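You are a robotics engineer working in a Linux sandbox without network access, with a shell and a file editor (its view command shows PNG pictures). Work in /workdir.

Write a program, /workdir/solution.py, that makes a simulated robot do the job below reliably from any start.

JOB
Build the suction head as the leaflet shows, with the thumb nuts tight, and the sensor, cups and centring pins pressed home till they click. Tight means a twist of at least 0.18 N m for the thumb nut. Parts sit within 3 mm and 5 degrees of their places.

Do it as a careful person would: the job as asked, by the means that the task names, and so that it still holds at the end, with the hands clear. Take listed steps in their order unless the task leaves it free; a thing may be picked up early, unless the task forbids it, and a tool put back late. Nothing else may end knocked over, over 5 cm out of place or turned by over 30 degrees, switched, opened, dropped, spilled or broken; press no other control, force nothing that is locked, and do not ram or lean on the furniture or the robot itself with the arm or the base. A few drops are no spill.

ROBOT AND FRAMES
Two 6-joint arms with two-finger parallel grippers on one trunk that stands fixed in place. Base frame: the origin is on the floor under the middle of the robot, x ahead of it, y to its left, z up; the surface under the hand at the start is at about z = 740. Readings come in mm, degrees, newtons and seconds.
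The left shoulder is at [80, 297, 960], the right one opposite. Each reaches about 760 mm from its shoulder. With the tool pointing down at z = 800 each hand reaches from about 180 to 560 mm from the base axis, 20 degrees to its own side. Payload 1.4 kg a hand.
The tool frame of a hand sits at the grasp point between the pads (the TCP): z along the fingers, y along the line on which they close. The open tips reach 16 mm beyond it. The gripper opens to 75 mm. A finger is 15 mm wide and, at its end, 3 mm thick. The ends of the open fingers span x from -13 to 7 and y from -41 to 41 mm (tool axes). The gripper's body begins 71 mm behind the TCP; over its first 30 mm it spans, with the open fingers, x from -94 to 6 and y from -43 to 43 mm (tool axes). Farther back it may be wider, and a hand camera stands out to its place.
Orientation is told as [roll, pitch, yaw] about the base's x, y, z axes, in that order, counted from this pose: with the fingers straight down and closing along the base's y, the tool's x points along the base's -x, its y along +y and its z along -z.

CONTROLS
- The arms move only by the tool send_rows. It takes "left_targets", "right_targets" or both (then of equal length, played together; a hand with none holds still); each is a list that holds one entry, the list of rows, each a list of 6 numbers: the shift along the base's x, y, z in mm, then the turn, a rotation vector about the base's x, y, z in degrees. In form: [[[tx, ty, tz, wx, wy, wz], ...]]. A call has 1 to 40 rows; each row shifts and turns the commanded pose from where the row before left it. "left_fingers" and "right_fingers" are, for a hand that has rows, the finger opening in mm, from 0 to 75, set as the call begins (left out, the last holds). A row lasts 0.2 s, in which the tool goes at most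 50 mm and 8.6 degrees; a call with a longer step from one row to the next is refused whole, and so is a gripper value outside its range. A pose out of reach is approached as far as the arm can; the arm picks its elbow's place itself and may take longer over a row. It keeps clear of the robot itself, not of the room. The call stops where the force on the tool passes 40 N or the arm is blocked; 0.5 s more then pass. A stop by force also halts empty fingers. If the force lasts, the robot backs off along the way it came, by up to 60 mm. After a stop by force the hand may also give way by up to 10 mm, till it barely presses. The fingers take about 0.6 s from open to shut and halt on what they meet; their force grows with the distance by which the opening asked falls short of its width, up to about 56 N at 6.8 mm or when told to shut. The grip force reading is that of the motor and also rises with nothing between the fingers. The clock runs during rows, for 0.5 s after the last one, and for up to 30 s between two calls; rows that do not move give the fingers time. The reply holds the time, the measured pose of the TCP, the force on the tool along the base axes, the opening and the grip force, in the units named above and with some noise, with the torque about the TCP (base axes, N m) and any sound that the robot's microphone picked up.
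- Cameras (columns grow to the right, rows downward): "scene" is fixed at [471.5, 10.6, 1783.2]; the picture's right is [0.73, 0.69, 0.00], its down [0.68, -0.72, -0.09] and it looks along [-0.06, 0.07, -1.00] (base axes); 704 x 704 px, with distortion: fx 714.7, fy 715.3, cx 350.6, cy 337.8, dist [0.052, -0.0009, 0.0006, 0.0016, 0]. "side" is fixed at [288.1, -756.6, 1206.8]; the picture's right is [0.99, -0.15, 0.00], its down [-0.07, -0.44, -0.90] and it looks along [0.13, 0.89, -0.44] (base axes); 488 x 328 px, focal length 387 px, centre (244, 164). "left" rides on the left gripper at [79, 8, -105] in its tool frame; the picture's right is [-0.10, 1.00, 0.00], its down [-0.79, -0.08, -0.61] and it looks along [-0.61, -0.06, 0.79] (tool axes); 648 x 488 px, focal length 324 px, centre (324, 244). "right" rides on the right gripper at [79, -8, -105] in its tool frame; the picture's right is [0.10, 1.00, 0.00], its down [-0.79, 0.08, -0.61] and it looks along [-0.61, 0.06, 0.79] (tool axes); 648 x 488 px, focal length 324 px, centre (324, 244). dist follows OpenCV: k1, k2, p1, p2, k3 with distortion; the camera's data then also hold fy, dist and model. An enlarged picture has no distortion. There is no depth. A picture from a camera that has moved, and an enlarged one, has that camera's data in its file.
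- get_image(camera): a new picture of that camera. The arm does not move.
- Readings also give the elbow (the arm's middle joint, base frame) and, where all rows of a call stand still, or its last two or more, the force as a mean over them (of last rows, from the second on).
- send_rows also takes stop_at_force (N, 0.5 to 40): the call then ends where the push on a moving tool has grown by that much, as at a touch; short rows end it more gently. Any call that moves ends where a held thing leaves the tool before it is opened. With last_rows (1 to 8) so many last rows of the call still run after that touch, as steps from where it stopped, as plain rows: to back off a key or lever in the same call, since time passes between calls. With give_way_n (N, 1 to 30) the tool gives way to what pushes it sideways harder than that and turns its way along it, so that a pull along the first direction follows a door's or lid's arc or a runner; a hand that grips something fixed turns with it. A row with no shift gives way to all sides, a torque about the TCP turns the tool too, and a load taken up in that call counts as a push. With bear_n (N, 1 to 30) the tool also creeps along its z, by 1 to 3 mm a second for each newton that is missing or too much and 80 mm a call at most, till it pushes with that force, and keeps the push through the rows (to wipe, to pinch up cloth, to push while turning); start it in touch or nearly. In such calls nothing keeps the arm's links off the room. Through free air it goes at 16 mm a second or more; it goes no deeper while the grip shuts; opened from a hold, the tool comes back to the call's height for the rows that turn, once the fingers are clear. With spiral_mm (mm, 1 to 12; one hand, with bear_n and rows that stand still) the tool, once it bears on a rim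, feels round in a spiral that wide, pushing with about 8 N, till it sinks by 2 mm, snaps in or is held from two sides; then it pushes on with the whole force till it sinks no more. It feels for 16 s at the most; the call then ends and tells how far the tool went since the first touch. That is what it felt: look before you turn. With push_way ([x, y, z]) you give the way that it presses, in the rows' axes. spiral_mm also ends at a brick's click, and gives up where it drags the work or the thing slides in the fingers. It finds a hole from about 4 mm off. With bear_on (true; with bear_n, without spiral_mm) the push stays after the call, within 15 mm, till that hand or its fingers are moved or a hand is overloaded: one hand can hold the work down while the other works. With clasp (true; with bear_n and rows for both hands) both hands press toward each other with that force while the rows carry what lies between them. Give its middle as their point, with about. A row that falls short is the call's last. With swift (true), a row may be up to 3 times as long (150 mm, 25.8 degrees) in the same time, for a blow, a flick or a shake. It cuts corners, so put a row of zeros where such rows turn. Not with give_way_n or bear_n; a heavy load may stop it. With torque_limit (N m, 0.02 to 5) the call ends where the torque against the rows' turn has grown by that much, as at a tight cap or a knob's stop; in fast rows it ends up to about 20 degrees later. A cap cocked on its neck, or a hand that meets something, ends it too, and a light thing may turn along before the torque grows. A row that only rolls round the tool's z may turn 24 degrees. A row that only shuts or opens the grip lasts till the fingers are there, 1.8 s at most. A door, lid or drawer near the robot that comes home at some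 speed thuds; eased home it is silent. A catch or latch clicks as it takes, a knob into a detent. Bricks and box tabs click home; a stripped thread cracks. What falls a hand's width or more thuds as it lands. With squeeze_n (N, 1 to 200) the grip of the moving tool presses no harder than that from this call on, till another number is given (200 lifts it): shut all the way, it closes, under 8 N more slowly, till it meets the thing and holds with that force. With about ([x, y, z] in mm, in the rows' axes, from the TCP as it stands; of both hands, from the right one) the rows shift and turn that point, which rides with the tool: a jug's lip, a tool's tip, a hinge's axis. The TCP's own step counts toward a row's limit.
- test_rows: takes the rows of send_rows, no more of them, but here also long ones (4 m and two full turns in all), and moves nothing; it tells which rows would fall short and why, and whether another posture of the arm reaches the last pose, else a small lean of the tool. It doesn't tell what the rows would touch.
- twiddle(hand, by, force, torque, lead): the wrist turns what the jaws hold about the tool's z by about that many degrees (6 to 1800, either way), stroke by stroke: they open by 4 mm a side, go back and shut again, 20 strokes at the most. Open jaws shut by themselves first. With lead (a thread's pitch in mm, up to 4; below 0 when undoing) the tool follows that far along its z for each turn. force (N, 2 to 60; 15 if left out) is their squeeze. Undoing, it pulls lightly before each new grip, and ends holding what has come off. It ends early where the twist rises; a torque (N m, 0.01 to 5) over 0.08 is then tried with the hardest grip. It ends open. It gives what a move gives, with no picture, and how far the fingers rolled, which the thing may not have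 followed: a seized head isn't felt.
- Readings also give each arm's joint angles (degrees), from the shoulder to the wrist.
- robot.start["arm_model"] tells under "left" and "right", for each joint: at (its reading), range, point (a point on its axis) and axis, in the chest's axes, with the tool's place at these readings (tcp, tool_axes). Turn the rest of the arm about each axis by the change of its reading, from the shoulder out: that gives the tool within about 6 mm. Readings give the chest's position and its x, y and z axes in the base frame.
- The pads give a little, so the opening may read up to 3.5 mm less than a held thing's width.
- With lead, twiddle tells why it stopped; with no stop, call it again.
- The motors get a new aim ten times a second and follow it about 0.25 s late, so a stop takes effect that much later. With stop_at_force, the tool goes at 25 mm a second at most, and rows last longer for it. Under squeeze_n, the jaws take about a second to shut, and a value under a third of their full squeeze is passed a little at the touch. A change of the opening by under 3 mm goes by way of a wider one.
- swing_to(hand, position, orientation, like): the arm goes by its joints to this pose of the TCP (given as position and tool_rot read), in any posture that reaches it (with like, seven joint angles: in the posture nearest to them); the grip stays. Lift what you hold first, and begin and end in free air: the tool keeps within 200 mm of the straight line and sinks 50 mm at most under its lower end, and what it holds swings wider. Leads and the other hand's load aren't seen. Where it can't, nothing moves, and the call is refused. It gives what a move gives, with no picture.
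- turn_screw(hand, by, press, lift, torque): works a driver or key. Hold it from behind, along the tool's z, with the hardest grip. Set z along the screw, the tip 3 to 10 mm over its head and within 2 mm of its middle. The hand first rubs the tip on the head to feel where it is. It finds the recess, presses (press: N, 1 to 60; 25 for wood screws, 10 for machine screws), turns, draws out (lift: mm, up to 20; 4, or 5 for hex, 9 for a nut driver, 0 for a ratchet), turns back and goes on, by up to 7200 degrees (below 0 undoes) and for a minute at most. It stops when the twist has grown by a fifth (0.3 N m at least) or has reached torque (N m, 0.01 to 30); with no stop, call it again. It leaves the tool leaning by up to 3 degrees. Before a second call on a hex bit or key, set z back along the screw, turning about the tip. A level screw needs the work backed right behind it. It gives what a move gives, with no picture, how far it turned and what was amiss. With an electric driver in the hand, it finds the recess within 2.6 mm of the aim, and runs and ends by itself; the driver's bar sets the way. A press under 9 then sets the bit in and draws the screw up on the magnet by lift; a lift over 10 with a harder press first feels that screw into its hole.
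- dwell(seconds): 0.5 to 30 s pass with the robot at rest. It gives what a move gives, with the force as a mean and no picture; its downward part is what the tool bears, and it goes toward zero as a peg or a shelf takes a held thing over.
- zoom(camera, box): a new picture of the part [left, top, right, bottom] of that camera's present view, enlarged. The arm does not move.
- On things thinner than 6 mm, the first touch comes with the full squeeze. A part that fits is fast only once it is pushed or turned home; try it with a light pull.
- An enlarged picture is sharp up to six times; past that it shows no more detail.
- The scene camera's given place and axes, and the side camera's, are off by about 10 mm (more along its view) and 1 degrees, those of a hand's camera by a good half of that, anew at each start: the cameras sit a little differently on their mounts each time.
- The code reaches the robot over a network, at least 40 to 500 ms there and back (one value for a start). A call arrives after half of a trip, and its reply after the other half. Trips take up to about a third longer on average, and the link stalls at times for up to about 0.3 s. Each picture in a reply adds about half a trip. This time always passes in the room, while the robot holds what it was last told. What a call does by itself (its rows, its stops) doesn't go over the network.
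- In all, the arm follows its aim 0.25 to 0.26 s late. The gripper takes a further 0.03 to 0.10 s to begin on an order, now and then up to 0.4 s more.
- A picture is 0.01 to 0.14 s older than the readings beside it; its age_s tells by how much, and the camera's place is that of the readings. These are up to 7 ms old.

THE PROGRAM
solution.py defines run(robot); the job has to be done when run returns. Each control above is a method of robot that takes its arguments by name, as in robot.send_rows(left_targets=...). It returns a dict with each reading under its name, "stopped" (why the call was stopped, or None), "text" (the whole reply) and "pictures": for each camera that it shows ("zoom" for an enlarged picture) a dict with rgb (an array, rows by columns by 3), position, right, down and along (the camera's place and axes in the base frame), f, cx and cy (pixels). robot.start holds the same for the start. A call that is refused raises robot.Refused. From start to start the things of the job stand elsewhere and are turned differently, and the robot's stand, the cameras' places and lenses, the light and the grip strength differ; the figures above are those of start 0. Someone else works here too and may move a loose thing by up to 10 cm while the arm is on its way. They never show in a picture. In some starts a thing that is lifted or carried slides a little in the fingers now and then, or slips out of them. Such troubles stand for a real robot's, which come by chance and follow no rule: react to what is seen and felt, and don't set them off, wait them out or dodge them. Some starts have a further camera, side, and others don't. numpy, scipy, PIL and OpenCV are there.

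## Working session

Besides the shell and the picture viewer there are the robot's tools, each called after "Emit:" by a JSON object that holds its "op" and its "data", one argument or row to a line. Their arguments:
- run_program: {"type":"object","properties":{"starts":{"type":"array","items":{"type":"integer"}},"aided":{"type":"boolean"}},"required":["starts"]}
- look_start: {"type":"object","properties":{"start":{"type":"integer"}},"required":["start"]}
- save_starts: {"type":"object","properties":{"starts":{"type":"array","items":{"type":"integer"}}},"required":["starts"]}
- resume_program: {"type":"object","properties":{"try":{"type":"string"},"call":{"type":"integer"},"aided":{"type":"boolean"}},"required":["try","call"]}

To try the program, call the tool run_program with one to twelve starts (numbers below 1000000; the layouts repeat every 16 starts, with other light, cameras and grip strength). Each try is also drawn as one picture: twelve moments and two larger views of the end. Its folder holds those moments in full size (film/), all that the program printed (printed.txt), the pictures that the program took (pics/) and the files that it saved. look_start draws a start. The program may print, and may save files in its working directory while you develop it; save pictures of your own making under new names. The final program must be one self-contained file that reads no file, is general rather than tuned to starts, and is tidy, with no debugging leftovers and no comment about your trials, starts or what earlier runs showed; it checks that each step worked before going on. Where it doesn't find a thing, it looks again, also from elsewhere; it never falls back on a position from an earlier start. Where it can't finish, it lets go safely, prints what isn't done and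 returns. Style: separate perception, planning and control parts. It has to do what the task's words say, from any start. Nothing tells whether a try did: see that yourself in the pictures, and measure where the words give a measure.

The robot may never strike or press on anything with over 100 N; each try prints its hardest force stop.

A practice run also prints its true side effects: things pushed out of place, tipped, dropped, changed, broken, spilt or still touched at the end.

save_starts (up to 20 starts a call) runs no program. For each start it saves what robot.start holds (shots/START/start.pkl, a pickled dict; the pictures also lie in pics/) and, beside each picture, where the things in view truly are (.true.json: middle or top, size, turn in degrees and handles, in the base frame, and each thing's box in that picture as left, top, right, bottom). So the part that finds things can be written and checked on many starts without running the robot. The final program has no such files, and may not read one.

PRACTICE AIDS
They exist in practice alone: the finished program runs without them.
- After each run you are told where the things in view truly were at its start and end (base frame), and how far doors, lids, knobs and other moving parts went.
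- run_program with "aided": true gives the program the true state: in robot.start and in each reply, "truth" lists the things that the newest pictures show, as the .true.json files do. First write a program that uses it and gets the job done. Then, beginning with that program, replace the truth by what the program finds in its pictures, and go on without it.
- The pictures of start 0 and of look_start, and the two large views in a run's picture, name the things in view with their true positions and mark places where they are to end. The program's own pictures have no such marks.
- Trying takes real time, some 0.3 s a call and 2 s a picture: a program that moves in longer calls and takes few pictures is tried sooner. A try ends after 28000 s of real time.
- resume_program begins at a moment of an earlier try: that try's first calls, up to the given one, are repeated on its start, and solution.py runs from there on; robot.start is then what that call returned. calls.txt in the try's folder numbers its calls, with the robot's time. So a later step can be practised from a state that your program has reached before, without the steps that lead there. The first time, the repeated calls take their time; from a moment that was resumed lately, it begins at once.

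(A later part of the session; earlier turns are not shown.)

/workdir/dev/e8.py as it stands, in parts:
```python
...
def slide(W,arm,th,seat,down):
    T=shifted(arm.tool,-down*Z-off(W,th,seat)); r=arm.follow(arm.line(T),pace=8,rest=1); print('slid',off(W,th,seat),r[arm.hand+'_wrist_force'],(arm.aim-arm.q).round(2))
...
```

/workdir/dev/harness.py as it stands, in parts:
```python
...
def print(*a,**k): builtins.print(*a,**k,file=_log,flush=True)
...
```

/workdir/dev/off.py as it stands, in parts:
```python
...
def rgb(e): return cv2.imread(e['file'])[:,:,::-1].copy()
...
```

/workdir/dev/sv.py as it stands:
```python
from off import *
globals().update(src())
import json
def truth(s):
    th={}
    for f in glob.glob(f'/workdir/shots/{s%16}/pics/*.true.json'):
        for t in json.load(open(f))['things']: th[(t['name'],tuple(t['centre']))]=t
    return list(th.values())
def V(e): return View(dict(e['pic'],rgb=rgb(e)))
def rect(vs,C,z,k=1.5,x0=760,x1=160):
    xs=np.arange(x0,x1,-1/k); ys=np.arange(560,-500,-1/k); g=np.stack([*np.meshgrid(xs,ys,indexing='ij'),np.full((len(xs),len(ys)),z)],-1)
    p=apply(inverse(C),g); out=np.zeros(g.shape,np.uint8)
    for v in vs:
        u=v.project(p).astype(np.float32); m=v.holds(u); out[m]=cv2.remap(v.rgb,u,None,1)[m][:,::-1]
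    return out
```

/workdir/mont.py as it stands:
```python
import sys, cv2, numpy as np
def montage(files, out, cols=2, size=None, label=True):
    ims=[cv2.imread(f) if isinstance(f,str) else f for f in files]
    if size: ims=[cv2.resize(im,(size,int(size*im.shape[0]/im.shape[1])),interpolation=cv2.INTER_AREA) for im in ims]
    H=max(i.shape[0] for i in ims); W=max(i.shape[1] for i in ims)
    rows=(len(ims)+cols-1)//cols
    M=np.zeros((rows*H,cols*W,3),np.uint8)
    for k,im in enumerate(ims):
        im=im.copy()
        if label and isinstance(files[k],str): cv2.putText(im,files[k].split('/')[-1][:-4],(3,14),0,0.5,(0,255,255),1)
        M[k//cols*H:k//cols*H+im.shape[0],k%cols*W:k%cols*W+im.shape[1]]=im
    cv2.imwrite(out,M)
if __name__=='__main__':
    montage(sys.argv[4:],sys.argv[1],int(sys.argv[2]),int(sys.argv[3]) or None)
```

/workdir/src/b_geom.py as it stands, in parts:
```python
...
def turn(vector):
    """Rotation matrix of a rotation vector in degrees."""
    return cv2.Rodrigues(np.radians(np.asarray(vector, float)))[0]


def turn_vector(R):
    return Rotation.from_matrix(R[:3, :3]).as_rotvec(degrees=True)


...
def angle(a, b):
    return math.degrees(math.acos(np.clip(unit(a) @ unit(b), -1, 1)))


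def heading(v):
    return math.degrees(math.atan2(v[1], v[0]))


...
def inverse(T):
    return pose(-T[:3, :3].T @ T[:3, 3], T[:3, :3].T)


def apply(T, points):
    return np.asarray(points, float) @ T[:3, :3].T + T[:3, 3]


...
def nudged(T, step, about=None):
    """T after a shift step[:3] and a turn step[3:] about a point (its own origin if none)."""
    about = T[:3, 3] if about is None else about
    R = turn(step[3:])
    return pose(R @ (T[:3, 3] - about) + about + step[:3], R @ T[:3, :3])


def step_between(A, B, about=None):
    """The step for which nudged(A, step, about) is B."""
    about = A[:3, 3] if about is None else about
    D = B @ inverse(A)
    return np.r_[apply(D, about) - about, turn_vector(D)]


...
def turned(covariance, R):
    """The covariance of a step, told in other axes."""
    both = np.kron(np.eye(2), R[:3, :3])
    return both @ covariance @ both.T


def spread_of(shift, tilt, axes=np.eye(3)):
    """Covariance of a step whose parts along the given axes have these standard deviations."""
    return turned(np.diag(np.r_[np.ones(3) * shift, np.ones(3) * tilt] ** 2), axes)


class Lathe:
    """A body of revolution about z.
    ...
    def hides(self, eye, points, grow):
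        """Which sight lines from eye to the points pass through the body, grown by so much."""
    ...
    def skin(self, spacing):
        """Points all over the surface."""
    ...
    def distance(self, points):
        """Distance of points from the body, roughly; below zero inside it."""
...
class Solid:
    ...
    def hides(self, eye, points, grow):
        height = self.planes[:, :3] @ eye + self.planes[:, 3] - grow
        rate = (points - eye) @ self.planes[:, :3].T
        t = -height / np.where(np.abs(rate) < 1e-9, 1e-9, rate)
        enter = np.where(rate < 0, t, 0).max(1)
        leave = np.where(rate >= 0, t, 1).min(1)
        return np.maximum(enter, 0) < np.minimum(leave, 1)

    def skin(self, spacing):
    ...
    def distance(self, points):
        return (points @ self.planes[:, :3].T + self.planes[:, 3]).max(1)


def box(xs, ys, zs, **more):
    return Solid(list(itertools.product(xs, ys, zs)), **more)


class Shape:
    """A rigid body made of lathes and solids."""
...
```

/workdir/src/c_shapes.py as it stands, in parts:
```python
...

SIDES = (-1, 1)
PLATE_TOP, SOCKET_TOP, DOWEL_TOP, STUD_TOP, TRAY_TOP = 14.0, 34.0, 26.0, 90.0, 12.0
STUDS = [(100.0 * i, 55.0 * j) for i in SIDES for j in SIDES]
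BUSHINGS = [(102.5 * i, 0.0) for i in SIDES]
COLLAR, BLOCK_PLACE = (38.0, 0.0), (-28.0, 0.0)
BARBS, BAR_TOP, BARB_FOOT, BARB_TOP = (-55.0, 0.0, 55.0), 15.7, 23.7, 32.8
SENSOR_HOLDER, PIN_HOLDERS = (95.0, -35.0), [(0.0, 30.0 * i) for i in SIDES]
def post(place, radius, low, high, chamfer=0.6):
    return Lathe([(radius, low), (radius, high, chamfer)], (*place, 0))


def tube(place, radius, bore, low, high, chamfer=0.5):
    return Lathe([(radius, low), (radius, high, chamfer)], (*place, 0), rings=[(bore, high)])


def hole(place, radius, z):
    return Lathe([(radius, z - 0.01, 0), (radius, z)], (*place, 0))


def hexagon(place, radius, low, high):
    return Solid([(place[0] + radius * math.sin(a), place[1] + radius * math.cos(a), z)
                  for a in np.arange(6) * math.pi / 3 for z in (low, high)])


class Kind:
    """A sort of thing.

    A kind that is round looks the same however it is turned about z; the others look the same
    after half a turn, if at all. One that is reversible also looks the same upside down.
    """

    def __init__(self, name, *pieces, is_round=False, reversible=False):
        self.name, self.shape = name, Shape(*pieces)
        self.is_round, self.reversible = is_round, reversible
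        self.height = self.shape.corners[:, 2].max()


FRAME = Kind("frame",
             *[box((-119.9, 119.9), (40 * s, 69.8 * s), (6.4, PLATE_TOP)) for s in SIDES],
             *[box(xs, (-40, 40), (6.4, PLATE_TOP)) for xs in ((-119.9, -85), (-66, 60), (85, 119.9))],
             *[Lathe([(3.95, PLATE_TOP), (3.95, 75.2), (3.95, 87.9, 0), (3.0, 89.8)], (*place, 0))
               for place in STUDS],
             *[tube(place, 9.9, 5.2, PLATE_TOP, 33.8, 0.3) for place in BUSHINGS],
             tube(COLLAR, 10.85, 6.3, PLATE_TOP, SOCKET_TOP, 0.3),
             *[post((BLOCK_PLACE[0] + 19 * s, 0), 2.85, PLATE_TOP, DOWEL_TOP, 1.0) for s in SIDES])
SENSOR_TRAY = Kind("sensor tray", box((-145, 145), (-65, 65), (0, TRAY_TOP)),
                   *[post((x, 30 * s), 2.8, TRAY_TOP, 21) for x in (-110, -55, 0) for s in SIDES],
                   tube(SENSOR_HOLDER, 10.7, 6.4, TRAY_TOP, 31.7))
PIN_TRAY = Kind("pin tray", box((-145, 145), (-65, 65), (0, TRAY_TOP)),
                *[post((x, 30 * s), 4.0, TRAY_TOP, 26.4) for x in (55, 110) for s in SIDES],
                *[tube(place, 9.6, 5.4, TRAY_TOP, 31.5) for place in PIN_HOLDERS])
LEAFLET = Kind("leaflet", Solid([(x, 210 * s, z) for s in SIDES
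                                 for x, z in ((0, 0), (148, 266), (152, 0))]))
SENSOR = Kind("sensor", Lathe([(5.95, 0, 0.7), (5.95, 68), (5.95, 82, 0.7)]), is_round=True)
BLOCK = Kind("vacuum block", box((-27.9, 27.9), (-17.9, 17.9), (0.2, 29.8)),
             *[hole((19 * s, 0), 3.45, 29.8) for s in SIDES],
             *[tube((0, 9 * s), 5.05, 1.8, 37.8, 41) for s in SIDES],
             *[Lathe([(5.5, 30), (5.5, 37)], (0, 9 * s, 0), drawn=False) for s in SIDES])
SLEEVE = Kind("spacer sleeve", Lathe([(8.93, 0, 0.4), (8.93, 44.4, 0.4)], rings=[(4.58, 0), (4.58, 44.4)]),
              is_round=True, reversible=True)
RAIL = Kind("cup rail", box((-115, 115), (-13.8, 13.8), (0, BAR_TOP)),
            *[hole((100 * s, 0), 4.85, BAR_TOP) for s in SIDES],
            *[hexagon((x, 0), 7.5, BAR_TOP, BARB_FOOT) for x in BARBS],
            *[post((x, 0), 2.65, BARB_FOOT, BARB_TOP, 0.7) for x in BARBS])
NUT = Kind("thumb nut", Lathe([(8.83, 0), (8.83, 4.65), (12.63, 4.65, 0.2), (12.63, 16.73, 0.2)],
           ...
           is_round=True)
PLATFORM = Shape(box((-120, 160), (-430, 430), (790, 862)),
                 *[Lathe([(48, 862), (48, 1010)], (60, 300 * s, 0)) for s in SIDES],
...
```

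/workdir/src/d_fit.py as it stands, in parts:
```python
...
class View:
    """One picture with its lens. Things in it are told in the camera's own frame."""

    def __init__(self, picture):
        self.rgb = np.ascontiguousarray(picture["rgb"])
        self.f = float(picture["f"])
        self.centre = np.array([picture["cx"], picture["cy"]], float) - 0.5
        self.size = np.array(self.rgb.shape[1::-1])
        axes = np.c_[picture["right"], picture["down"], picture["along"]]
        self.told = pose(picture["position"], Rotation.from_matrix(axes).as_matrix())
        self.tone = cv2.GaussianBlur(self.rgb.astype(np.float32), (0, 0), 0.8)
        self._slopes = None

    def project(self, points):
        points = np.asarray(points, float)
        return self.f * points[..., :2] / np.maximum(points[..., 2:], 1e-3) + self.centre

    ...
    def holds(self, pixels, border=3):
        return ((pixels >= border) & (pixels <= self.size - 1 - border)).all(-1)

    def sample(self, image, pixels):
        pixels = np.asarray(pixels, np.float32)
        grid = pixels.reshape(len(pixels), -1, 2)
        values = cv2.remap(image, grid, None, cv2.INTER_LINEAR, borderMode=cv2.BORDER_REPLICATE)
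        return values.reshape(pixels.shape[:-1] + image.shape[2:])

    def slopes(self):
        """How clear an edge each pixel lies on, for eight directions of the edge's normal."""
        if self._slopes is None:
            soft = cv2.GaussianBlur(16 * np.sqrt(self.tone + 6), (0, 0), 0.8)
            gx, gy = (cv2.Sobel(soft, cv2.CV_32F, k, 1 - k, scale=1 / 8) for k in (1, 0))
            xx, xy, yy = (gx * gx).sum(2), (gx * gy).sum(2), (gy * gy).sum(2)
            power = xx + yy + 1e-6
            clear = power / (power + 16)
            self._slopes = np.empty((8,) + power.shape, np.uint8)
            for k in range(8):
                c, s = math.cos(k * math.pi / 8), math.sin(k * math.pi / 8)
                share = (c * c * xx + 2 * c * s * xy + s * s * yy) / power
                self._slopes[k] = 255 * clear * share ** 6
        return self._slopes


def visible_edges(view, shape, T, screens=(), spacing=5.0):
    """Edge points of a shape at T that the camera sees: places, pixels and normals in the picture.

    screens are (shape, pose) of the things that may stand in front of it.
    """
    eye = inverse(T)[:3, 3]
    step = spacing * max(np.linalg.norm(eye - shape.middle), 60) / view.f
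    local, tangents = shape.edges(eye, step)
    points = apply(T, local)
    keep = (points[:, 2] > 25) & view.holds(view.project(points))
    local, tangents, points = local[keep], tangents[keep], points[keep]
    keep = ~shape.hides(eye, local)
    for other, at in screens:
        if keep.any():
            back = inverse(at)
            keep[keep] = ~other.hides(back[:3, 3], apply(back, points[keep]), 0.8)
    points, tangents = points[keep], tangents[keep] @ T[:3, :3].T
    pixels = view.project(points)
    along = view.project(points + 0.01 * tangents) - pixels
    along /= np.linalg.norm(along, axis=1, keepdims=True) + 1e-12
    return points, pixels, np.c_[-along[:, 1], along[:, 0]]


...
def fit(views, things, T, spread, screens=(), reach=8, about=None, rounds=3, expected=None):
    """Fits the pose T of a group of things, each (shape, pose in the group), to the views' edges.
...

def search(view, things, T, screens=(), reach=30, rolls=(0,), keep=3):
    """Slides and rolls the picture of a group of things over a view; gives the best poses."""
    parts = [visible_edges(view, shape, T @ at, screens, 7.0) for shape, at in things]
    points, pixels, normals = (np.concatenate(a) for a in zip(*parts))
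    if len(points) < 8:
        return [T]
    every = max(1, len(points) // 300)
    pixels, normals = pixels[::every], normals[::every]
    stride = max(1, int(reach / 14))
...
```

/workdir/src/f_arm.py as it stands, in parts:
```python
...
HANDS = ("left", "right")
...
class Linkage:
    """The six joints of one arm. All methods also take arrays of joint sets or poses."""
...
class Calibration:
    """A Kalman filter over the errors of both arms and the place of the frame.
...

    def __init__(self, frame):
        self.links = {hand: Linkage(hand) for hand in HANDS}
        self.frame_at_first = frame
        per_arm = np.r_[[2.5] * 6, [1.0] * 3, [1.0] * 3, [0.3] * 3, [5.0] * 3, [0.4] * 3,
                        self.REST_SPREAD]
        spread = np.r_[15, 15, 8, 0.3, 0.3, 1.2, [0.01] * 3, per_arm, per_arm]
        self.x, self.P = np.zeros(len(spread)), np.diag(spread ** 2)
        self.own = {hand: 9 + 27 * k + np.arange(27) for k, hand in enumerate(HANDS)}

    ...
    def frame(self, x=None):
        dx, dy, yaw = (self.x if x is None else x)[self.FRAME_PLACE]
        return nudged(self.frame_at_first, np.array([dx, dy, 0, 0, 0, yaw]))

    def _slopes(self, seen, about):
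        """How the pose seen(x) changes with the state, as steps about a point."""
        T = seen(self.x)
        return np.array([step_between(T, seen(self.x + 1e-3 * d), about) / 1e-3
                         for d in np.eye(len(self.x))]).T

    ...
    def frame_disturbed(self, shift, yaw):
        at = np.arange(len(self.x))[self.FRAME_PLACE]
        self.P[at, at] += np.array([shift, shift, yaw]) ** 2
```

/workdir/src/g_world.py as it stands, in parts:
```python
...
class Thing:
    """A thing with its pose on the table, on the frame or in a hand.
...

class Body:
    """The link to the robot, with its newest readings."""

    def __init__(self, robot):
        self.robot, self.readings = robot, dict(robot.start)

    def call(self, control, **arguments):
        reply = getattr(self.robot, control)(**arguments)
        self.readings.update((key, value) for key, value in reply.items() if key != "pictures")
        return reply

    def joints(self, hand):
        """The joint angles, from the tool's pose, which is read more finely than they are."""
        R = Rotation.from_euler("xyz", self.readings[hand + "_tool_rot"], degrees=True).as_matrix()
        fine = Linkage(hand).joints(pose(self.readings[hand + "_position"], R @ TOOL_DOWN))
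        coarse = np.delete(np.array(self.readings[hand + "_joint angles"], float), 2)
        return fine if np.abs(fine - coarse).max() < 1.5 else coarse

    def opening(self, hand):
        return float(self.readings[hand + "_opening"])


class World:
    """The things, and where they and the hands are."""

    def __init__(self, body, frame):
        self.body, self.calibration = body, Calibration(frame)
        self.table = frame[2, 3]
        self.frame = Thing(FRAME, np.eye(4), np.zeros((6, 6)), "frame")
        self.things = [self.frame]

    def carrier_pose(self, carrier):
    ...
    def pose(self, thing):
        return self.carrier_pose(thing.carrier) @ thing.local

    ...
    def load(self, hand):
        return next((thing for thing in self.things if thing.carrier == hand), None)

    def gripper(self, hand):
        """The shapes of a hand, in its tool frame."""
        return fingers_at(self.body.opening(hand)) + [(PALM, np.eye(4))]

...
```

```bash
cd /workdir && python3 - <<'P'
s=open('src/d_fit.py').read()
s=s.replace('''    def __init__(self, picture):
        self.rgb = np.ascontiguousarray(picture["rgb"])
        self.f = float(picture["f"])
        self.centre = np.array([picture["cx"], picture["cy"]], float) - 0.5
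        self.size = np.array(self.rgb.shape[1::-1])
        axes = np.c_[picture["right"], picture["down"], picture["along"]]
        self.told = pose(picture["position"], Rotation.from_matrix(axes).as_matrix())
        self.tone = cv2.GaussianBlur(self.rgb.astype(np.float32), (0, 0), 0.8)
        self._slopes = None
''','''    def __init__(self, picture):
        self.rgb = np.ascontiguousarray(picture["rgb"])
        self.f = float(picture["f"])
        self.centre = np.array([picture["cx"], picture["cy"]], float) - 0.5
        self.size = np.array(self.rgb.shape[1::-1])
        axes = np.c_[picture["right"], picture["down"], picture["along"]]
        self.told = pose(picture["position"], Rotation.from_matrix(axes).as_matrix())
        self.tone = cv2.GaussianBlur(self.rgb.astype(np.float32), (0, 0), 0.8)
        self._slopes = {}

    def lens(self):
        return np.array([[self.f, 0, self.centre[0]], [0, self.f, self.centre[1]], [0, 0, 1]])
''')
a=s.index('    def slopes(self):'); b=s.index('def visible_edges')
s=s[:a]+'''    def slopes(self, stride):
        """How clear an edge lies near each stride-th pixel, for eight directions of its normal."""
        if stride not in self._slopes:
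            xx, xy, yy = np.zeros((3,) + self.rgb.shape[:2], np.float32)
            for channel in range(3):
                soft = cv2.GaussianBlur(16 * np.sqrt(self.tone[..., channel] + 6), (0, 0), 0.8)
                gx, gy = (cv2.Sobel(soft, cv2.CV_32F, k, 1 - k, scale=1 / 8) for k in (1, 0))
                xx, xy, yy = xx + gx * gx, xy + gx * gy, yy + gy * gy
            power = xx + yy + 1e-6
            clear, maps = 255 * power / (power + 16), []
            kernel = np.ones((2 * (stride // 2) + 3,) * 2, np.uint8)
            for k in range(8):
                c, s = math.cos(k * math.pi / 8), math.sin(k * math.pi / 8)
                share = (c * c * xx + 2 * c * s * xy + s * s * yy) / power
                along = (clear * cv2.pow(share, 6)).astype(np.uint8)
                maps.append(cv2.blur(cv2.dilate(along, kernel), (stride | 3,) * 2)[::stride, ::stride])
            self._slopes[stride] = np.array(maps)
        return self._slopes[stride]


'''+s[b:]
a=s.index('def search(')
s=s[:a]+'''def slide(maps, layers, cells, reach):
    """The mean of the maps' layers under a pattern of cells, for every shift within reach."""
    size = 2 * reach + 1
    total = np.zeros((size, size), np.uint16)
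    every = len(cells) // 200 + 1
    cells, layers = cells[::every].round().astype(int) - reach, layers[::every]
    for layer, (u, v) in zip(layers, cells.tolist()):
        part = maps[layer, max(v, 0):max(v + size, 0), max(u, 0):max(u + size, 0)]
        total[max(-v, 0):max(-v, 0) + part.shape[0], max(-u, 0):max(-u, 0) + part.shape[1]] += part
    return total / np.float32(255 * max(len(cells), 1))


def tint_match(view, tint, stride, shape, T, pixels, normals, reach):
    """How well a map of a colour fills the outline of a shape and ends there, for every shift."""
    probes = np.vstack([pixels + side * 2.5 * view.f / T[2, 3] * normals for side in SIDES])
    far = np.c_[(probes - view.centre) / view.f, np.ones(len(probes))] * 3000
    inside = shape.hides(inverse(T)[:3, 3], apply(inverse(T), far))
    within, beyond = (slide(tint[None, ::stride, ::stride], [0] * len(part), part / stride, reach)
                      for part in (probes[inside], probes[~inside]))
    return 0.5 * within - 0.25 * beyond


def search(view, shape, guesses, screens, reach, stride, tint=None, each=1):
    """Slides the pictures of a shape at the guessed poses over a view, by up to reach pixels.

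    Gives (score, guess, ray) for the best places, best first; ray points at the shape's middle.
    """
    peaks, steps = [], int(reach / stride + 0.5)
    for k, T in enumerate(guesses):
        _, pixels, normals = visible_edges(view, shape, T, screens, 5.0 + stride)
        if len(pixels) < 8:
            continue
        ways = np.round(np.arctan2(normals[:, 1], normals[:, 0]) / (math.pi / 8)).astype(int) % 8
        score = slide(view.slopes(stride), ways, pixels / stride, steps)
        if tint is not None:
            score += tint_match(view, tint, stride, shape, T, pixels, normals, steps)
        rows, columns = np.nonzero(score == cv2.dilate(score, np.ones((7, 7), np.uint8)))
        middle = view.project(apply(T, shape.middle))
        for best in np.argsort(-score[rows, columns])[:each]:
            shift = stride * (np.array([columns[best], rows[best]]) - steps)
            peaks.append((float(score[rows[best], columns[best]]), k, view.ray(middle + shift)))
    return sorted(peaks, key=lambda peak: -peak[0])
'''
open('src/d_fit.py','w').write(s)

s=open('src/c_shapes.py').read()
a=s.index('class Kind:'); b=s.index('PLATFORM = ')
s=s[:a]+'''class Kind:
    """A sort of thing.

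    period is the least turn about z after which it looks the same, 0 if it is round. A reversible
    one also looks the same upside down. tilts are the turns from upright in which it may lie.
    deck is the corner of a flat top on which other things may lie. tints are the colours that it
    shows: ranges of log(red / green), log(blue / green) and brightness, in even light.
    """

    def __init__(self, name, count, *pieces, tints, period=0, reversible=False, tilts=(), deck=None):
        self.name, self.count, self.shape, self.tints = name, count, Shape(*pieces), tints
        self.period, self.reversible, self.deck = period, reversible, deck
        self.height = self.shape.corners[:, 2].max()
        step = math.degrees(7 / self.shape.radius)
        self.attitudes = []
        for tilt in (0 * Z, *tilts):
            alike = 180 if reversible and np.linalg.norm(tilt) == 90 else 360
            span = period if np.linalg.norm(tilt) % 180 == 0 else alike
            yaws = np.linspace(0, span, int(span / step) + 2)[:-1]
            self.attitudes += [turn(yaw * Z) @ turn(tilt) for yaw in yaws]

    def turns(self, step):
        """The rotations after which it looks the same; for a round one, so many degrees apart."""
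        spins = [turn(yaw * Z) for yaw in np.arange(0, 360, self.period or step)]
        flips = [np.eye(3), turn(180 * X)][:1 + self.reversible]
        return np.array([nudged(np.eye(4), np.r_[0, 0, 0, turn_vector(flip @ spin)], self.height / 2 * Z)
                         for flip in flips for spin in spins])


def tilts_of(*degrees):
    return [Y * each for each in degrees]


GREEN = ((-0.25, -0.085), (-0.22, -0.06), (45, 190))
PALE = ((-0.08, 0.12), (-0.2, 0.08), (105, 400))
DARK = ((-0.075, 0.1), (-0.1, 0.1), (0, 115))
RED = ((0.45, 2), (-0.5, 0.2), (30, 300))
ORANGE = ((0.3, 1), (-2, -0.5), (60, 300))
BRASS = ((-0.03, 0.3), (-0.9, -0.2), (25, 300))
GLARE = ((-0.1, 0.2), (-0.5, 0.05), (190, 400))
BLUE = ((-1.2, -0.2), (0.32, 1), (35, 250))
NAVY = ((-0.6, -0.05), (0.07, 0.5), (0, 130))

FRAME = Kind("frame", 1,
             *[box((-119.9, 119.9), (40 * s, 69.8 * s), (6.4, PLATE_TOP)) for s in SIDES],
             *[box(xs, (-40, 40), (6.4, PLATE_TOP)) for xs in ((-119.9, -85), (-66, 60), (85, 119.9))],
             *[Lathe([(3.95, PLATE_TOP), (3.95, 75.2), (3.95, 87.9, 0), (3.0, 89.8)], (*place, 0))
               for place in STUDS],
             *[tube(place, 9.9, 5.2, PLATE_TOP, 33.8, 0.3) for place in BUSHINGS],
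             tube(COLLAR, 10.85, 6.3, PLATE_TOP, SOCKET_TOP, 0.3),
             *[post((BLOCK_PLACE[0] + 19 * s, 0), 2.85, PLATE_TOP, DOWEL_TOP, 1.0) for s in SIDES],
             tints=[PALE], period=360, deck=(120, 70, PLATE_TOP))
SENSOR_TRAY = Kind("sensor tray", 1, box((-145, 145), (-65, 65), (0, TRAY_TOP)),
                   *[post((x, 30 * s), 2.8, TRAY_TOP, 21) for x in (-110, -55, 0) for s in SIDES],
                   tube(SENSOR_HOLDER, 10.7, 6.4, TRAY_TOP, 31.7),
                   tints=[DARK], period=360, deck=(145, 65, TRAY_TOP))
PIN_TRAY = Kind("pin tray", 1, box((-145, 145), (-65, 65), (0, TRAY_TOP)),
                *[post((x, 30 * s), 4.0, TRAY_TOP, 26.4) for x in (55, 110) for s in SIDES],
                *[tube(place, 9.6, 5.4, TRAY_TOP, 31.5) for place in PIN_HOLDERS],
                tints=[DARK], period=360, deck=(145, 65, TRAY_TOP))
SENSOR = Kind("sensor", 1, Lathe([(5.95, 0, 0.7), (5.95, 68), (5.95, 82, 0.7)]),
              tints=[DARK, ORANGE], tilts=tilts_of(80, 90, 100))
BLOCK = Kind("vacuum block", 1, box((-27.9, 27.9), (-17.9, 17.9), (0.2, 29.8)),
             *[hole((19 * s, 0), 3.45, 29.8) for s in SIDES],
             *[tube((0, 9 * s), 5.05, 1.8, 37.8, 41) for s in SIDES],
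             *[Lathe([(5.5, 30), (5.5, 37)], (0, 9 * s, 0), drawn=False) for s in SIDES],
             tints=[NAVY], period=180, tilts=[18 * X, 18 * Y, 90 * X, 90 * Y, 160 * Y])
SLEEVE = Kind("spacer sleeve", 4,
              Lathe([(8.93, 0, 0.4), (8.93, 44.4, 0.4)], rings=[(4.58, 0), (4.58, 44.4)]),
              tints=[DARK], reversible=True, tilts=tilts_of(70, 90))
RAIL = Kind("cup rail", 2, box((-115, 115), (-13.8, 13.8), (0, BAR_TOP)),
            *[hole((100 * s, 0), 4.85, BAR_TOP) for s in SIDES],
            *[hexagon((x, 0), 7.5, BAR_TOP, BARB_FOOT) for x in BARBS],
            *[post((x, 0), 2.65, BARB_FOOT, BARB_TOP, 0.7) for x in BARBS],
            tints=[RED], period=180, tilts=[90 * X])
NUT = Kind("thumb nut", 4, Lathe([(8.83, 0), (8.83, 4.65), (12.63, 4.65, 0.2), (12.63, 16.73, 0.2)],
                                 rings=[(4.3, 0), (4.3, 16.73)]),
           tints=[BRASS, GLARE], tilts=tilts_of(30, 60, 90, 120, 150, 180))
CUP = Kind("suction cup", 6, Lathe([(6.8, 0), (6.8, 9.5, 0), (11.2, 14), (7, 17.2, 0), (11.2, 21.5),
                                    (7, 24, 0), (12, 27.2, 0), (12, 28)]),
           tints=[BLUE], tilts=tilts_of(30, 60, 85, 115, 150, 180))
PIN = Kind("centring pin", 2,
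           Lathe([(4.97, 0, 1.1), (4.97, 20.2), (7.5, 20.2), (7.5, 95.6, 0), (2, 112)]),
           tints=[PALE], tilts=tilts_of(80, 90, 100))
HOLDERS = {SENSOR: (SENSOR_TRAY, [SENSOR_HOLDER]), PIN: (PIN_TRAY, PIN_HOLDERS)}
'''+s[b:]
open('src/c_shapes.py','w').write(s)
P
cat > src/i_survey.py <<'P'
# ======================================================================================
# Perception: the survey of the table by the fixed camera
# ======================================================================================

class Overview(View):
    """Enlarged pictures of the scene camera, joined into one that looks straight down."""

    AREA, GRAIN = np.array([[790.0, 580], [150, -540]]), 0.6

    def __init__(self, pictures, table):
        place = np.array(pictures[0]["position"], float)
        rows, columns = ((self.AREA[0] - self.AREA[1]) / self.GRAIN).astype(int)
        cy, cx = (self.AREA[0] - place[:2]) / self.GRAIN
        lens = dict(f=(place[2] - table) / self.GRAIN, cx=cx, cy=cy,
                    position=place, right=-Y, down=-X, along=-Z)
        whole = View(dict(lens, rgb=np.zeros((1, 1, 3), np.uint8)))
        joined = np.zeros((rows, columns, 3), np.uint8)
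        filled = np.zeros((rows, columns), np.float32)
        for tile in map(View, pictures):
            H = whole.lens() @ whole.told[:3, :3].T @ tile.told[:3, :3] @ np.linalg.inv(tile.lens())
            ramps = [np.minimum(np.arange(n), np.arange(n)[::-1]).clip(0, 40) for n in tile.size[::-1]]
            weight = cv2.warpPerspective(np.outer(*ramps).astype(np.float32), H, (columns, rows))
            part = cv2.warpPerspective(tile.rgb, H, (columns, rows), flags=cv2.INTER_CUBIC)
            joined = cv2.blendLinear(joined, part, filled, weight)
            filled += weight
        super().__init__(dict(lens, rgb=joined))
        middle = self.tone[rows // 6:-rows // 6:8, columns // 8:-columns // 8:8].reshape(-1, 3)
        greenness = 2 * middle[:, 1] - middle[:, 0] - middle[:, 2]
        self.balance = (115, 136, 118) / np.median(middle[greenness > np.median(greenness)], axis=0)

    def tint(self, tints):
        """A map of the pixels that have one of these colours."""
        r, g, b = (self.tone[..., k] * np.float32(self.balance[k]) for k in range(3))
        traits = np.log((r + 8) / (g + 8)), np.log((b + 8) / (g + 8)), (r + g + b) / 3
        return np.uint8(255) * np.any([np.all([(trait > low) & (trait < high) for trait, (low, high)
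                                               in zip(traits, tint)], 0) for tint in tints], 0)


class Survey:
    """Finds all things that lie about, and the free part of the table."""

    LEAST_SCORE = 0.72

    def __init__(self, world):
        self.world, self.camera, self.view = world, None, None

    def take_pictures(self):
        first = self.world.body.robot.start["pictures"]["scene"]
        scene = View(first)
        area = np.mgrid[170:740:15, -500:550:15].reshape(2, -1).T
        pixels = scene.project(apply(inverse(scene.told), np.c_[area, np.full(len(area), TABLE)]))
        size, pictures = (scene.size * 0.36).astype(int), []
        for corner in itertools.product(*np.linspace(0, scene.size - size, 3).astype(int).T):
            if ((pixels > corner) & (pixels < corner + size)).all(1).any():
                part = [int(v) for v in (*corner, *(corner + size))]
                pictures.append(self.world.body.call("zoom", camera="scene", box=part)["pictures"]["zoom"])
        return pictures

    def update(self, pictures):
        """Finds the frame and all loose things anew. Tells whether the frame was found."""
        self.view = Overview(pictures, TABLE)
        world = self.world
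        world.things = [thing for thing in world.things if thing.carrier != "table"]
        if not self._find_frame():
            return False
        self._map_table()
        for kind in (SENSOR_TRAY, PIN_TRAY, RAIL, BLOCK, SENSOR, PIN, CUP, NUT, SLEEVE):
            self._find(kind)
        return True

    def _find_frame(self):
        """The first sight of the frame also tells where the camera is."""
        world, first = self.world, self.camera is None
        camera = self.view.told if first else self.camera
        doubt = spread_of([6, 6, 25], [1.5, 1.5, 2]) if first else spread_of([5, 5, 0.3], [0.1, 0.1, 2])
        mounted = [(t.kind.shape, t.local) for t in world.things if t.carrier == "frame"]
        tint = self.view.tint(FRAME.tints + [RED] * (len(mounted) > 1))
        starts = self._candidates(FRAME, tint, camera, lambda points: TABLE + 0 * points[:, 0])[:6]
        if not first:
            starts.append(world.calibration.frame())
        sightings = [fit([self.view], mounted, inverse(camera) @ T, turned(doubt, inverse(camera)),
                         reach=14, rounds=5) for T in starts]
        best = max(sightings, key=lambda sighting: sighting.support, default=None)
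        if best is None or best.support < 0.5:
            return False
        T = camera @ best.T
        flat = pose([*T[:2, 3], TABLE], turn(heading(T[:3, 0]) * Z))
        if first:
            self.camera = flat @ inverse(best.T)
        world.calibration.frame_seen_at(flat, first)
        return True

    def _map_table(self):
        """Marks the table, and takes large things on it that are not of the job for tall."""
        view, cells = self.view, Terrain.places()
        pixels = view.project(apply(inverse(self.camera), cells))
        tints = [view.sample(view.tint(each), pixels) > 127 for each in ([GREEN], [DARK, RED])]
        green = cv2.morphologyEx(tints[0].astype(np.uint8), cv2.MORPH_OPEN, disc(10))
        _, labels, stats, _ = cv2.connectedComponentsWithStats(green)
        sizes = stats[1:, cv2.CC_STAT_AREA]
        points = np.argwhere(np.isin(labels, 1 + np.flatnonzero(sizes > 0.2 * sizes.max())))
        table = cv2.fillConvexPoly(0 * green, cv2.convexHull(points[:, ::-1].astype(np.int32)), 1)
        on_frame = np.abs(apply(inverse(self.world.calibration.frame()), cells))[..., :2]
        foreign = ~tints[0] & (view.sample(view.tone, pixels).max(2) * view.balance[1] > 135) \
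            & ~(on_frame < (150, 100)).all(2) & (table > 0) & view.holds(pixels)
        outlines, _ = cv2.findContours(cv2.morphologyEx(foreign.astype(np.uint8), cv2.MORPH_OPEN, disc(16)),
                                       cv2.RETR_EXTERNAL, cv2.CHAIN_APPROX_SIMPLE)
        self.dbg=(tints,table,foreign)
        self.world.table_top = (table > 0) & view.holds(pixels)

    def _candidates(self, kind, tint, camera, floor):
        """Likely poses of a kind where its colour shows, the most likely first."""
        view, shape = self.view, kind.shape
        stride = 4 if shape.radius > 100 else 2
        width = 0.8 * np.ptp(shape.corners, axis=0)[:2].min() / view.GRAIN
        filled = cv2.blur(tint[::4, ::4], (int(width / 4),) * 2)
        reach = int(max(45, 0.7 * shape.radius) / view.GRAIN)
        peaks = []
        for _ in range(30):
            _, most, _, (u, v) = cv2.minMaxLoc(filled)
            if most < 130:
                break
            cv2.rectangle(filled, (u - reach // 4, v - reach // 4), (u + reach // 4, v + reach // 4), 0, -1)
            ray = view.ray((4 * u, 4 * v))
            guesses = [inverse(camera) @ resting(kind, R, camera, ray, floor) for R in kind.attitudes]
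            peaks += [(score, kind.attitudes[k], ray) for score, k, ray
                      in search(view, shape, guesses, (), reach + 8, stride, tint, kind.count)[:40]]
        return [resting(kind, R, camera, ray, floor)
                for _, R, ray in sorted(peaks, key=lambda peak: -peak[0])]

    def _find(self, kind):
        world, view, back = self.world, self.view, inverse(self.camera)
        wanted = kind.count - sum(thing.kind is kind for thing in world.things)
        if not wanted:
            return
        pixels = np.mgrid[:view.size[1]:8, :view.size[0]:8][::-1].transpose(1, 2, 0)
        rays = np.dstack([(pixels - view.centre) / view.f, np.ones(pixels.shape[:2])]) @ self.camera[:3, :3].T
        places = self.camera[:3, 3] + rays * (TABLE + 10 - self.camera[2, 3]) / rays[..., 2:]
        on_table = cv2.dilate(Terrain.read(world.table_top, places).astype(np.uint8), disc(8))
        tint = view.tint(kind.tints) * cv2.resize(on_table, view.size, interpolation=cv2.INTER_NEAREST)
        screens = [(thing.kind.shape, back @ world.pose(thing)) for thing in world.things]
        doubt = turned(spread_of([4, 4, 1], [0.2, 0.2, 3]) if kind.deck
                       else spread_of([3, 3, 2.5], [8, 8, 8]), back)
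        found = []

        def try_out(T):
            sighting = fit([view], [(kind.shape, np.eye(4))], back @ T, doubt, screens, 7)
            _, pixels, normals = visible_edges(view, kind.shape, sighting.T, screens)
            if sighting.count > 15 and len(pixels):
                match = tint_match(view, tint, 1, kind.shape, sighting.T, pixels, normals, 0)
                upright = abs((self.camera @ sighting.T)[2, 2]) > 0.98
                found.append((sighting.support + match.item() + 0.04 * upright, self.camera @ sighting.T))

        tray, holders = HOLDERS.get(kind, (None, ()))
        for thing, place in itertools.product([t for t in world.things if t.kind is tray], holders):
            try_out(world.pose(thing) @ pose([*place, TRAY_TOP]))
        if sum(score > self.LEAST_SCORE for score, _ in found) < wanted:
            tried = []
            for T in self._candidates(kind, tint, self.camera, world.floor):
                near = sum(np.linalg.norm(apply(T, kind.shape.middle) - p) < 15 for p in tried)
                if near < 6 and len(tried) < 8 * wanted + 12 and not world.clashes(kind, T):
                    tried.append(apply(T, kind.shape.middle))
                    try_out(T)
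        for score, T in sorted(found, key=lambda each: -each[0]):
            if score > self.LEAST_SCORE and wanted and not world.clashes(kind, T):
                world.things.append(Thing(kind, T, spread_of([1.5, 1.5, 2.5], 5)))
                world.things[-1].score = score # DEV
                wanted -= 1
            elif score > 0.5 and not world.clashes(kind, T): # DEV
                self.next[kind.name]=(round(score,2),T[:3,3].round()); break # DEV
P
python3 - <<'P'
s=open('/workdir/src/g_world.py').read()
s=s.replace('''    def __init__(self, body, frame):
        self.body, self.calibration = body, Calibration(frame)
        self.table = frame[2, 3]
        self.frame = Thing(FRAME, np.eye(4), np.zeros((6, 6)), "frame")
        self.things = [self.frame]
''','''    def __init__(self, body):
        self.body, self.calibration = body, Calibration()
        self.frame = Thing(FRAME, np.eye(4), np.zeros((6, 6)), "frame")
        self.things = [self.frame]
        self.table_top = None
''')
s=s.replace('''    def gripper(self, hand):''','''    def floor(self, points):
        """The height of the table, or of the deck that is well under each point."""
        heights = np.full(len(points), TABLE)
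        for thing in self.things:
            if thing.kind.deck:
                local = np.abs(apply(inverse(self.pose(thing)), points))
                heights[(local[:, :2] + 2.5 < thing.kind.deck[:2]).all(1)] = TABLE + thing.kind.deck[2]
        return heights

    def clashes(self, kind, T):
        """Whether a thing of this kind at T would be where another one is."""
        middle = kind.shape.middle
        core = apply(T, np.vstack([middle, middle + 0.6 * (kind.shape.skin(kind.shape.radius / 5) - middle)]))
        for other in self.things:
            local = apply(inverse(self.pose(other)), core)
            if np.linalg.norm(local[0] - other.kind.shape.middle) < kind.shape.radius + other.kind.shape.radius:
                inside = other.kind.shape.distance(local) < 0.5
                if other.kind.deck and not kind.deck:
                    inside &= local[:, 2] > other.kind.deck[2] + 2
                if inside.mean() > 0.06:
                    return True
        return False

    def gripper(self, hand):''')
s=s.replace('''class Body:''','''def resting(kind, R, camera, ray, floor):
    """The pose in which a thing, so turned, lies on the floor with its middle on a camera's ray."""
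    way, corners = camera[:3, :3] @ ray, (kind.shape.corners - kind.shape.middle) @ R.T
    height = TABLE + kind.shape.middle[2]
    for _ in range(2):
        middle = camera[:3, 3] + way * (height - camera[2, 3]) / way[2]
        sunk = kind.shape.corners[:, 2].min() if kind.deck else 0
        height = (floor(corners + middle) - corners[:, 2]).max() + sunk
    return pose(camera[:3, 3] + way * (height - camera[2, 3]) / way[2] - R @ kind.shape.middle, R)


def disc(radius):
    return cv2.getStructuringElement(cv2.MORPH_ELLIPSE, (2 * int(radius / 2) + 1,) * 2)


class Terrain:
    """Maps of the workplace, in cells of 2 mm."""

    CELL, CORNER, SIZE = 2.0, np.array([-140.0, -760.0]), np.array([540, 760])

    @classmethod
    def places(cls):
        cells = np.indices(cls.SIZE).transpose(1, 2, 0) * cls.CELL + cls.CORNER
        return np.dstack([cells, np.full(cls.SIZE, TABLE)])

    @classmethod
    def cells(cls, points):
        cells = np.clip((points[..., :2] - cls.CORNER) / cls.CELL + 0.5, 0, cls.SIZE - 1).astype(int)
        return cells[..., 0], cells[..., 1]

    @classmethod
    def read(cls, values, points):
        return values[cls.cells(points)]


class Body:''')
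open('/workdir/src/g_world.py','w').write(s)
s=open('/workdir/src/f_arm.py').read()
s=s.replace("def __init__(self, frame):\n        self.links = {hand: Linkage(hand) for hand in HANDS}\n        self.frame_at_first = frame","def __init__(self):\n        self.links = {hand: Linkage(hand) for hand in HANDS}\n        self.frame_at_first = np.eye(4)")
s=s.replace("spread = np.r_[15, 15, 8,","spread = np.r_[20, 20, 8,")
s+='''
    def frame_seen_at(self, T, first):
        """Takes the frame's pose from the fixed camera. The first one defines the world's axes."""
        if first or np.abs(step_between(self.frame(), T)).max() > 1.0:
            at = np.arange(len(self.x))[self.FRAME_PLACE]
            self.frame_at_first, self.x[at], self.P[at], self.P[:, at] = T, 0, 0, 0
            self.frame_disturbed(*((0.01, 0.01) if first else (0.7, 0.3)))
'''
open('/workdir/src/f_arm.py','w').write(s)
s=open('/workdir/src/c_shapes.py').read()
s=s.replace("SIDES = (-1, 1)\n","SIDES = (-1, 1)\nTABLE = 740.0\n")
open('/workdir/src/c_shapes.py','w').write(s)
P
cat > dev/t_sv.py <<'P'
from sv import *
import time
np.set_printoptions(precision=1,suppress=True,linewidth=200)
NAME={'tray sensor':'sensor','suction head frame':'frame'}
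def test(s,pics,show=False):
    W=World(None); S=Survey(W); S.next={}; t=time.time(); ok=S.update(pics); t=time.time()-t
    tr=truth(s); F=[x for x in tr if x['name']=='suction head frame'][0]; A=pose(F['centre'][:2]+[740],turn(F['yaw']*Z))@inverse(W.calibration.frame())
    out=[]
    for x in tr:
        n=NAME.get(x['name'],x['name']); c=[(np.linalg.norm(apply(A@W.pose(th),th.kind.shape.middle)[:2]-x['centre'][:2]),th) for th in W.things if th.kind.name==n]
        if n!='frame' and any(th.kind.name==n for th in W.things): out.append(min(d for d,_ in c))
    print(s,ok,'%.1fs'%t,'n',len(W.things),'yaw',round(heading(A[:3,0]),1),'err',np.sort(out)[-3:],'low',sorted((round(th.score,2),th.kind.name[-6:]) for th in W.things[1:])[:2],'next',{k[-6:]:v[0] for k,v in S.next.items()},
          'odd',[(th.kind.name[-4:],round(angle(th.local[:3,2],Z))) for th in W.things if angle(th.local[:3,2],Z)>6])
    im=S.view.rgb[:,:,::-1].copy(); B=inverse(S.camera)
    for th in W.things:
        for u in visible_edges(S.view,th.kind.shape,B@W.pose(th),[(o.kind.shape,B@W.pose(o)) for o in W.things if o is not th],3)[1].round().astype(int): im[u[1],u[0]]=(0,255,255)
    cv2.imwrite(f'/workdir/v/sv{s}.png',im); return W,S
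def pictures(run):
    L,P=load(run); return [dict(e['pic'],rgb=rgb(e)) for e in P if e['name']=='zoom' and e['cam']=='scene']
if __name__=='__main__':
    for s in map(int,sys.argv[1:]): W,S=test(s,pictures(f'007_start{s}'))
P
cd dev && python3 t_sv.py 27 30
```

```text
27 True 114.7s n 22 yaw -0.2 err [  3.2  49.9 113.3] low [(np.float64(0.96), 'sleeve'), (np.float64(1.04), 'sleeve')] next {'r tray': np.float64(0.93), 'on cup': np.float64(0.81), 'mb nut': np.float64(1.12), 'sleeve': np.float64(0.91)} odd [('lock', 26), (' cup', 26), (' cup', 27), (' nut', 7), (' nut', 36), (' nut', 65), (' nut', 137), ('eeve', 89), ('eeve', 73)]
30 True 123.7s n 22 yaw -0.4 err [ 90.  123.3 198.7] low [(np.float64(0.87), 'sleeve'), (np.float64(0.9), 'sleeve')] next {'r tray': np.float64(0.78), 'n tray': np.float64(0.54), 'mb nut': np.float64(1.17), 'sleeve': np.float64(0.84)} odd [('lock', 18), (' cup', 26), (' cup', 25), (' cup', 85), (' nut', 14), (' nut', 21), (' nut', 90), (' nut', 118), ('eeve', 70), ('eeve', 70)]
```

```bash
cd /workdir/dev && python3 -m cProfile -s cumtime t_sv.py 27 | head -32 | cut -c1-150; cd ..; python3 mont.py v/a.png 1 1400 v/sv27.png v/sv30.png
```

```text
27 True 145.4s n 22 yaw -0.2 err [  3.2  49.9 113.3] low [(np.float64(0.96), 'sleeve'), (np.float64(1.04), 'sleeve')] next {'r tray': np.float64(0.93)
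         42376604 function calls (42361932 primitive calls) in 147.528 seconds

   Ordered by: cumulative time

   ncalls  tottime  percall  cumtime  percall filename:lineno(function)
    389/1    0.009    0.000  147.530  147.530 {built-in method builtins.exec}
        1    0.001    0.001  147.530  147.530 t_sv.py:1(<module>)
        1    0.012    0.012  145.762  145.762 t_sv.py:5(test)
        1    0.001    0.001  145.366  145.366 i_survey.py:59(update)
        8    0.071    0.009  126.369   15.796 i_survey.py:111(_candidates)
       93    1.395    0.015  120.250    1.293 d_fit.py:178(search)
        9    0.056    0.006   91.724   10.192 i_survey.py:131(_find)
     8576    1.561    0.000   59.572    0.007 d_fit.py:57(visible_edges)
        1    0.001    0.001   51.723   51.723 i_survey.py:71(_find_frame)
     7869    1.223    0.000   51.721    0.007 d_fit.py:168(tint_match)
    23398   35.670    0.002   41.476    0.002 d_fit.py:156(slide)
     8576    0.434    0.000   36.687    0.004 b_geom.py:260(edges)
    24855    4.326    0.000   35.901    0.001 b_geom.py:264(hides)
    23607    0.306    0.000   30.802    0.001 d_fit.py:173(<genexpr>)
    72817   16.745    0.000   21.893    0.000 b_geom.py:157(hides)
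    34273   11.508    0.000   20.335    0.001 b_geom.py:130(edges)
    14483    4.767    0.000   15.479    0.001 b_geom.py:206(edges)
      216    0.017    0.000   11.275    0.052 i_survey.py:146(try_out)
      222    0.623    0.003   10.080    0.045 d_fit.py:107(fit)
   512386    8.783    0.000    8.783    0.000 {method 'reduce' of 'numpy.ufunc' objects}
   669724    3.785    0.000    7.031    0.000 _linalg.py:2623(norm)
    29877    3.548    0.000    6.821    0.000 b_geom.py:214(hides)
    11380    0.675    0.000    5.896    0.001 g_world.py:15(resting)
 18389269    5.314    0.000    5.316    0.000 {built-in method builtins.max}
    18656    0.986    0.000    4.911    0.000 g_world.py:99(floor)
   278814    2.280    0.000    4.248    0.000 _shape_base_impl.py:1211(tile)
```

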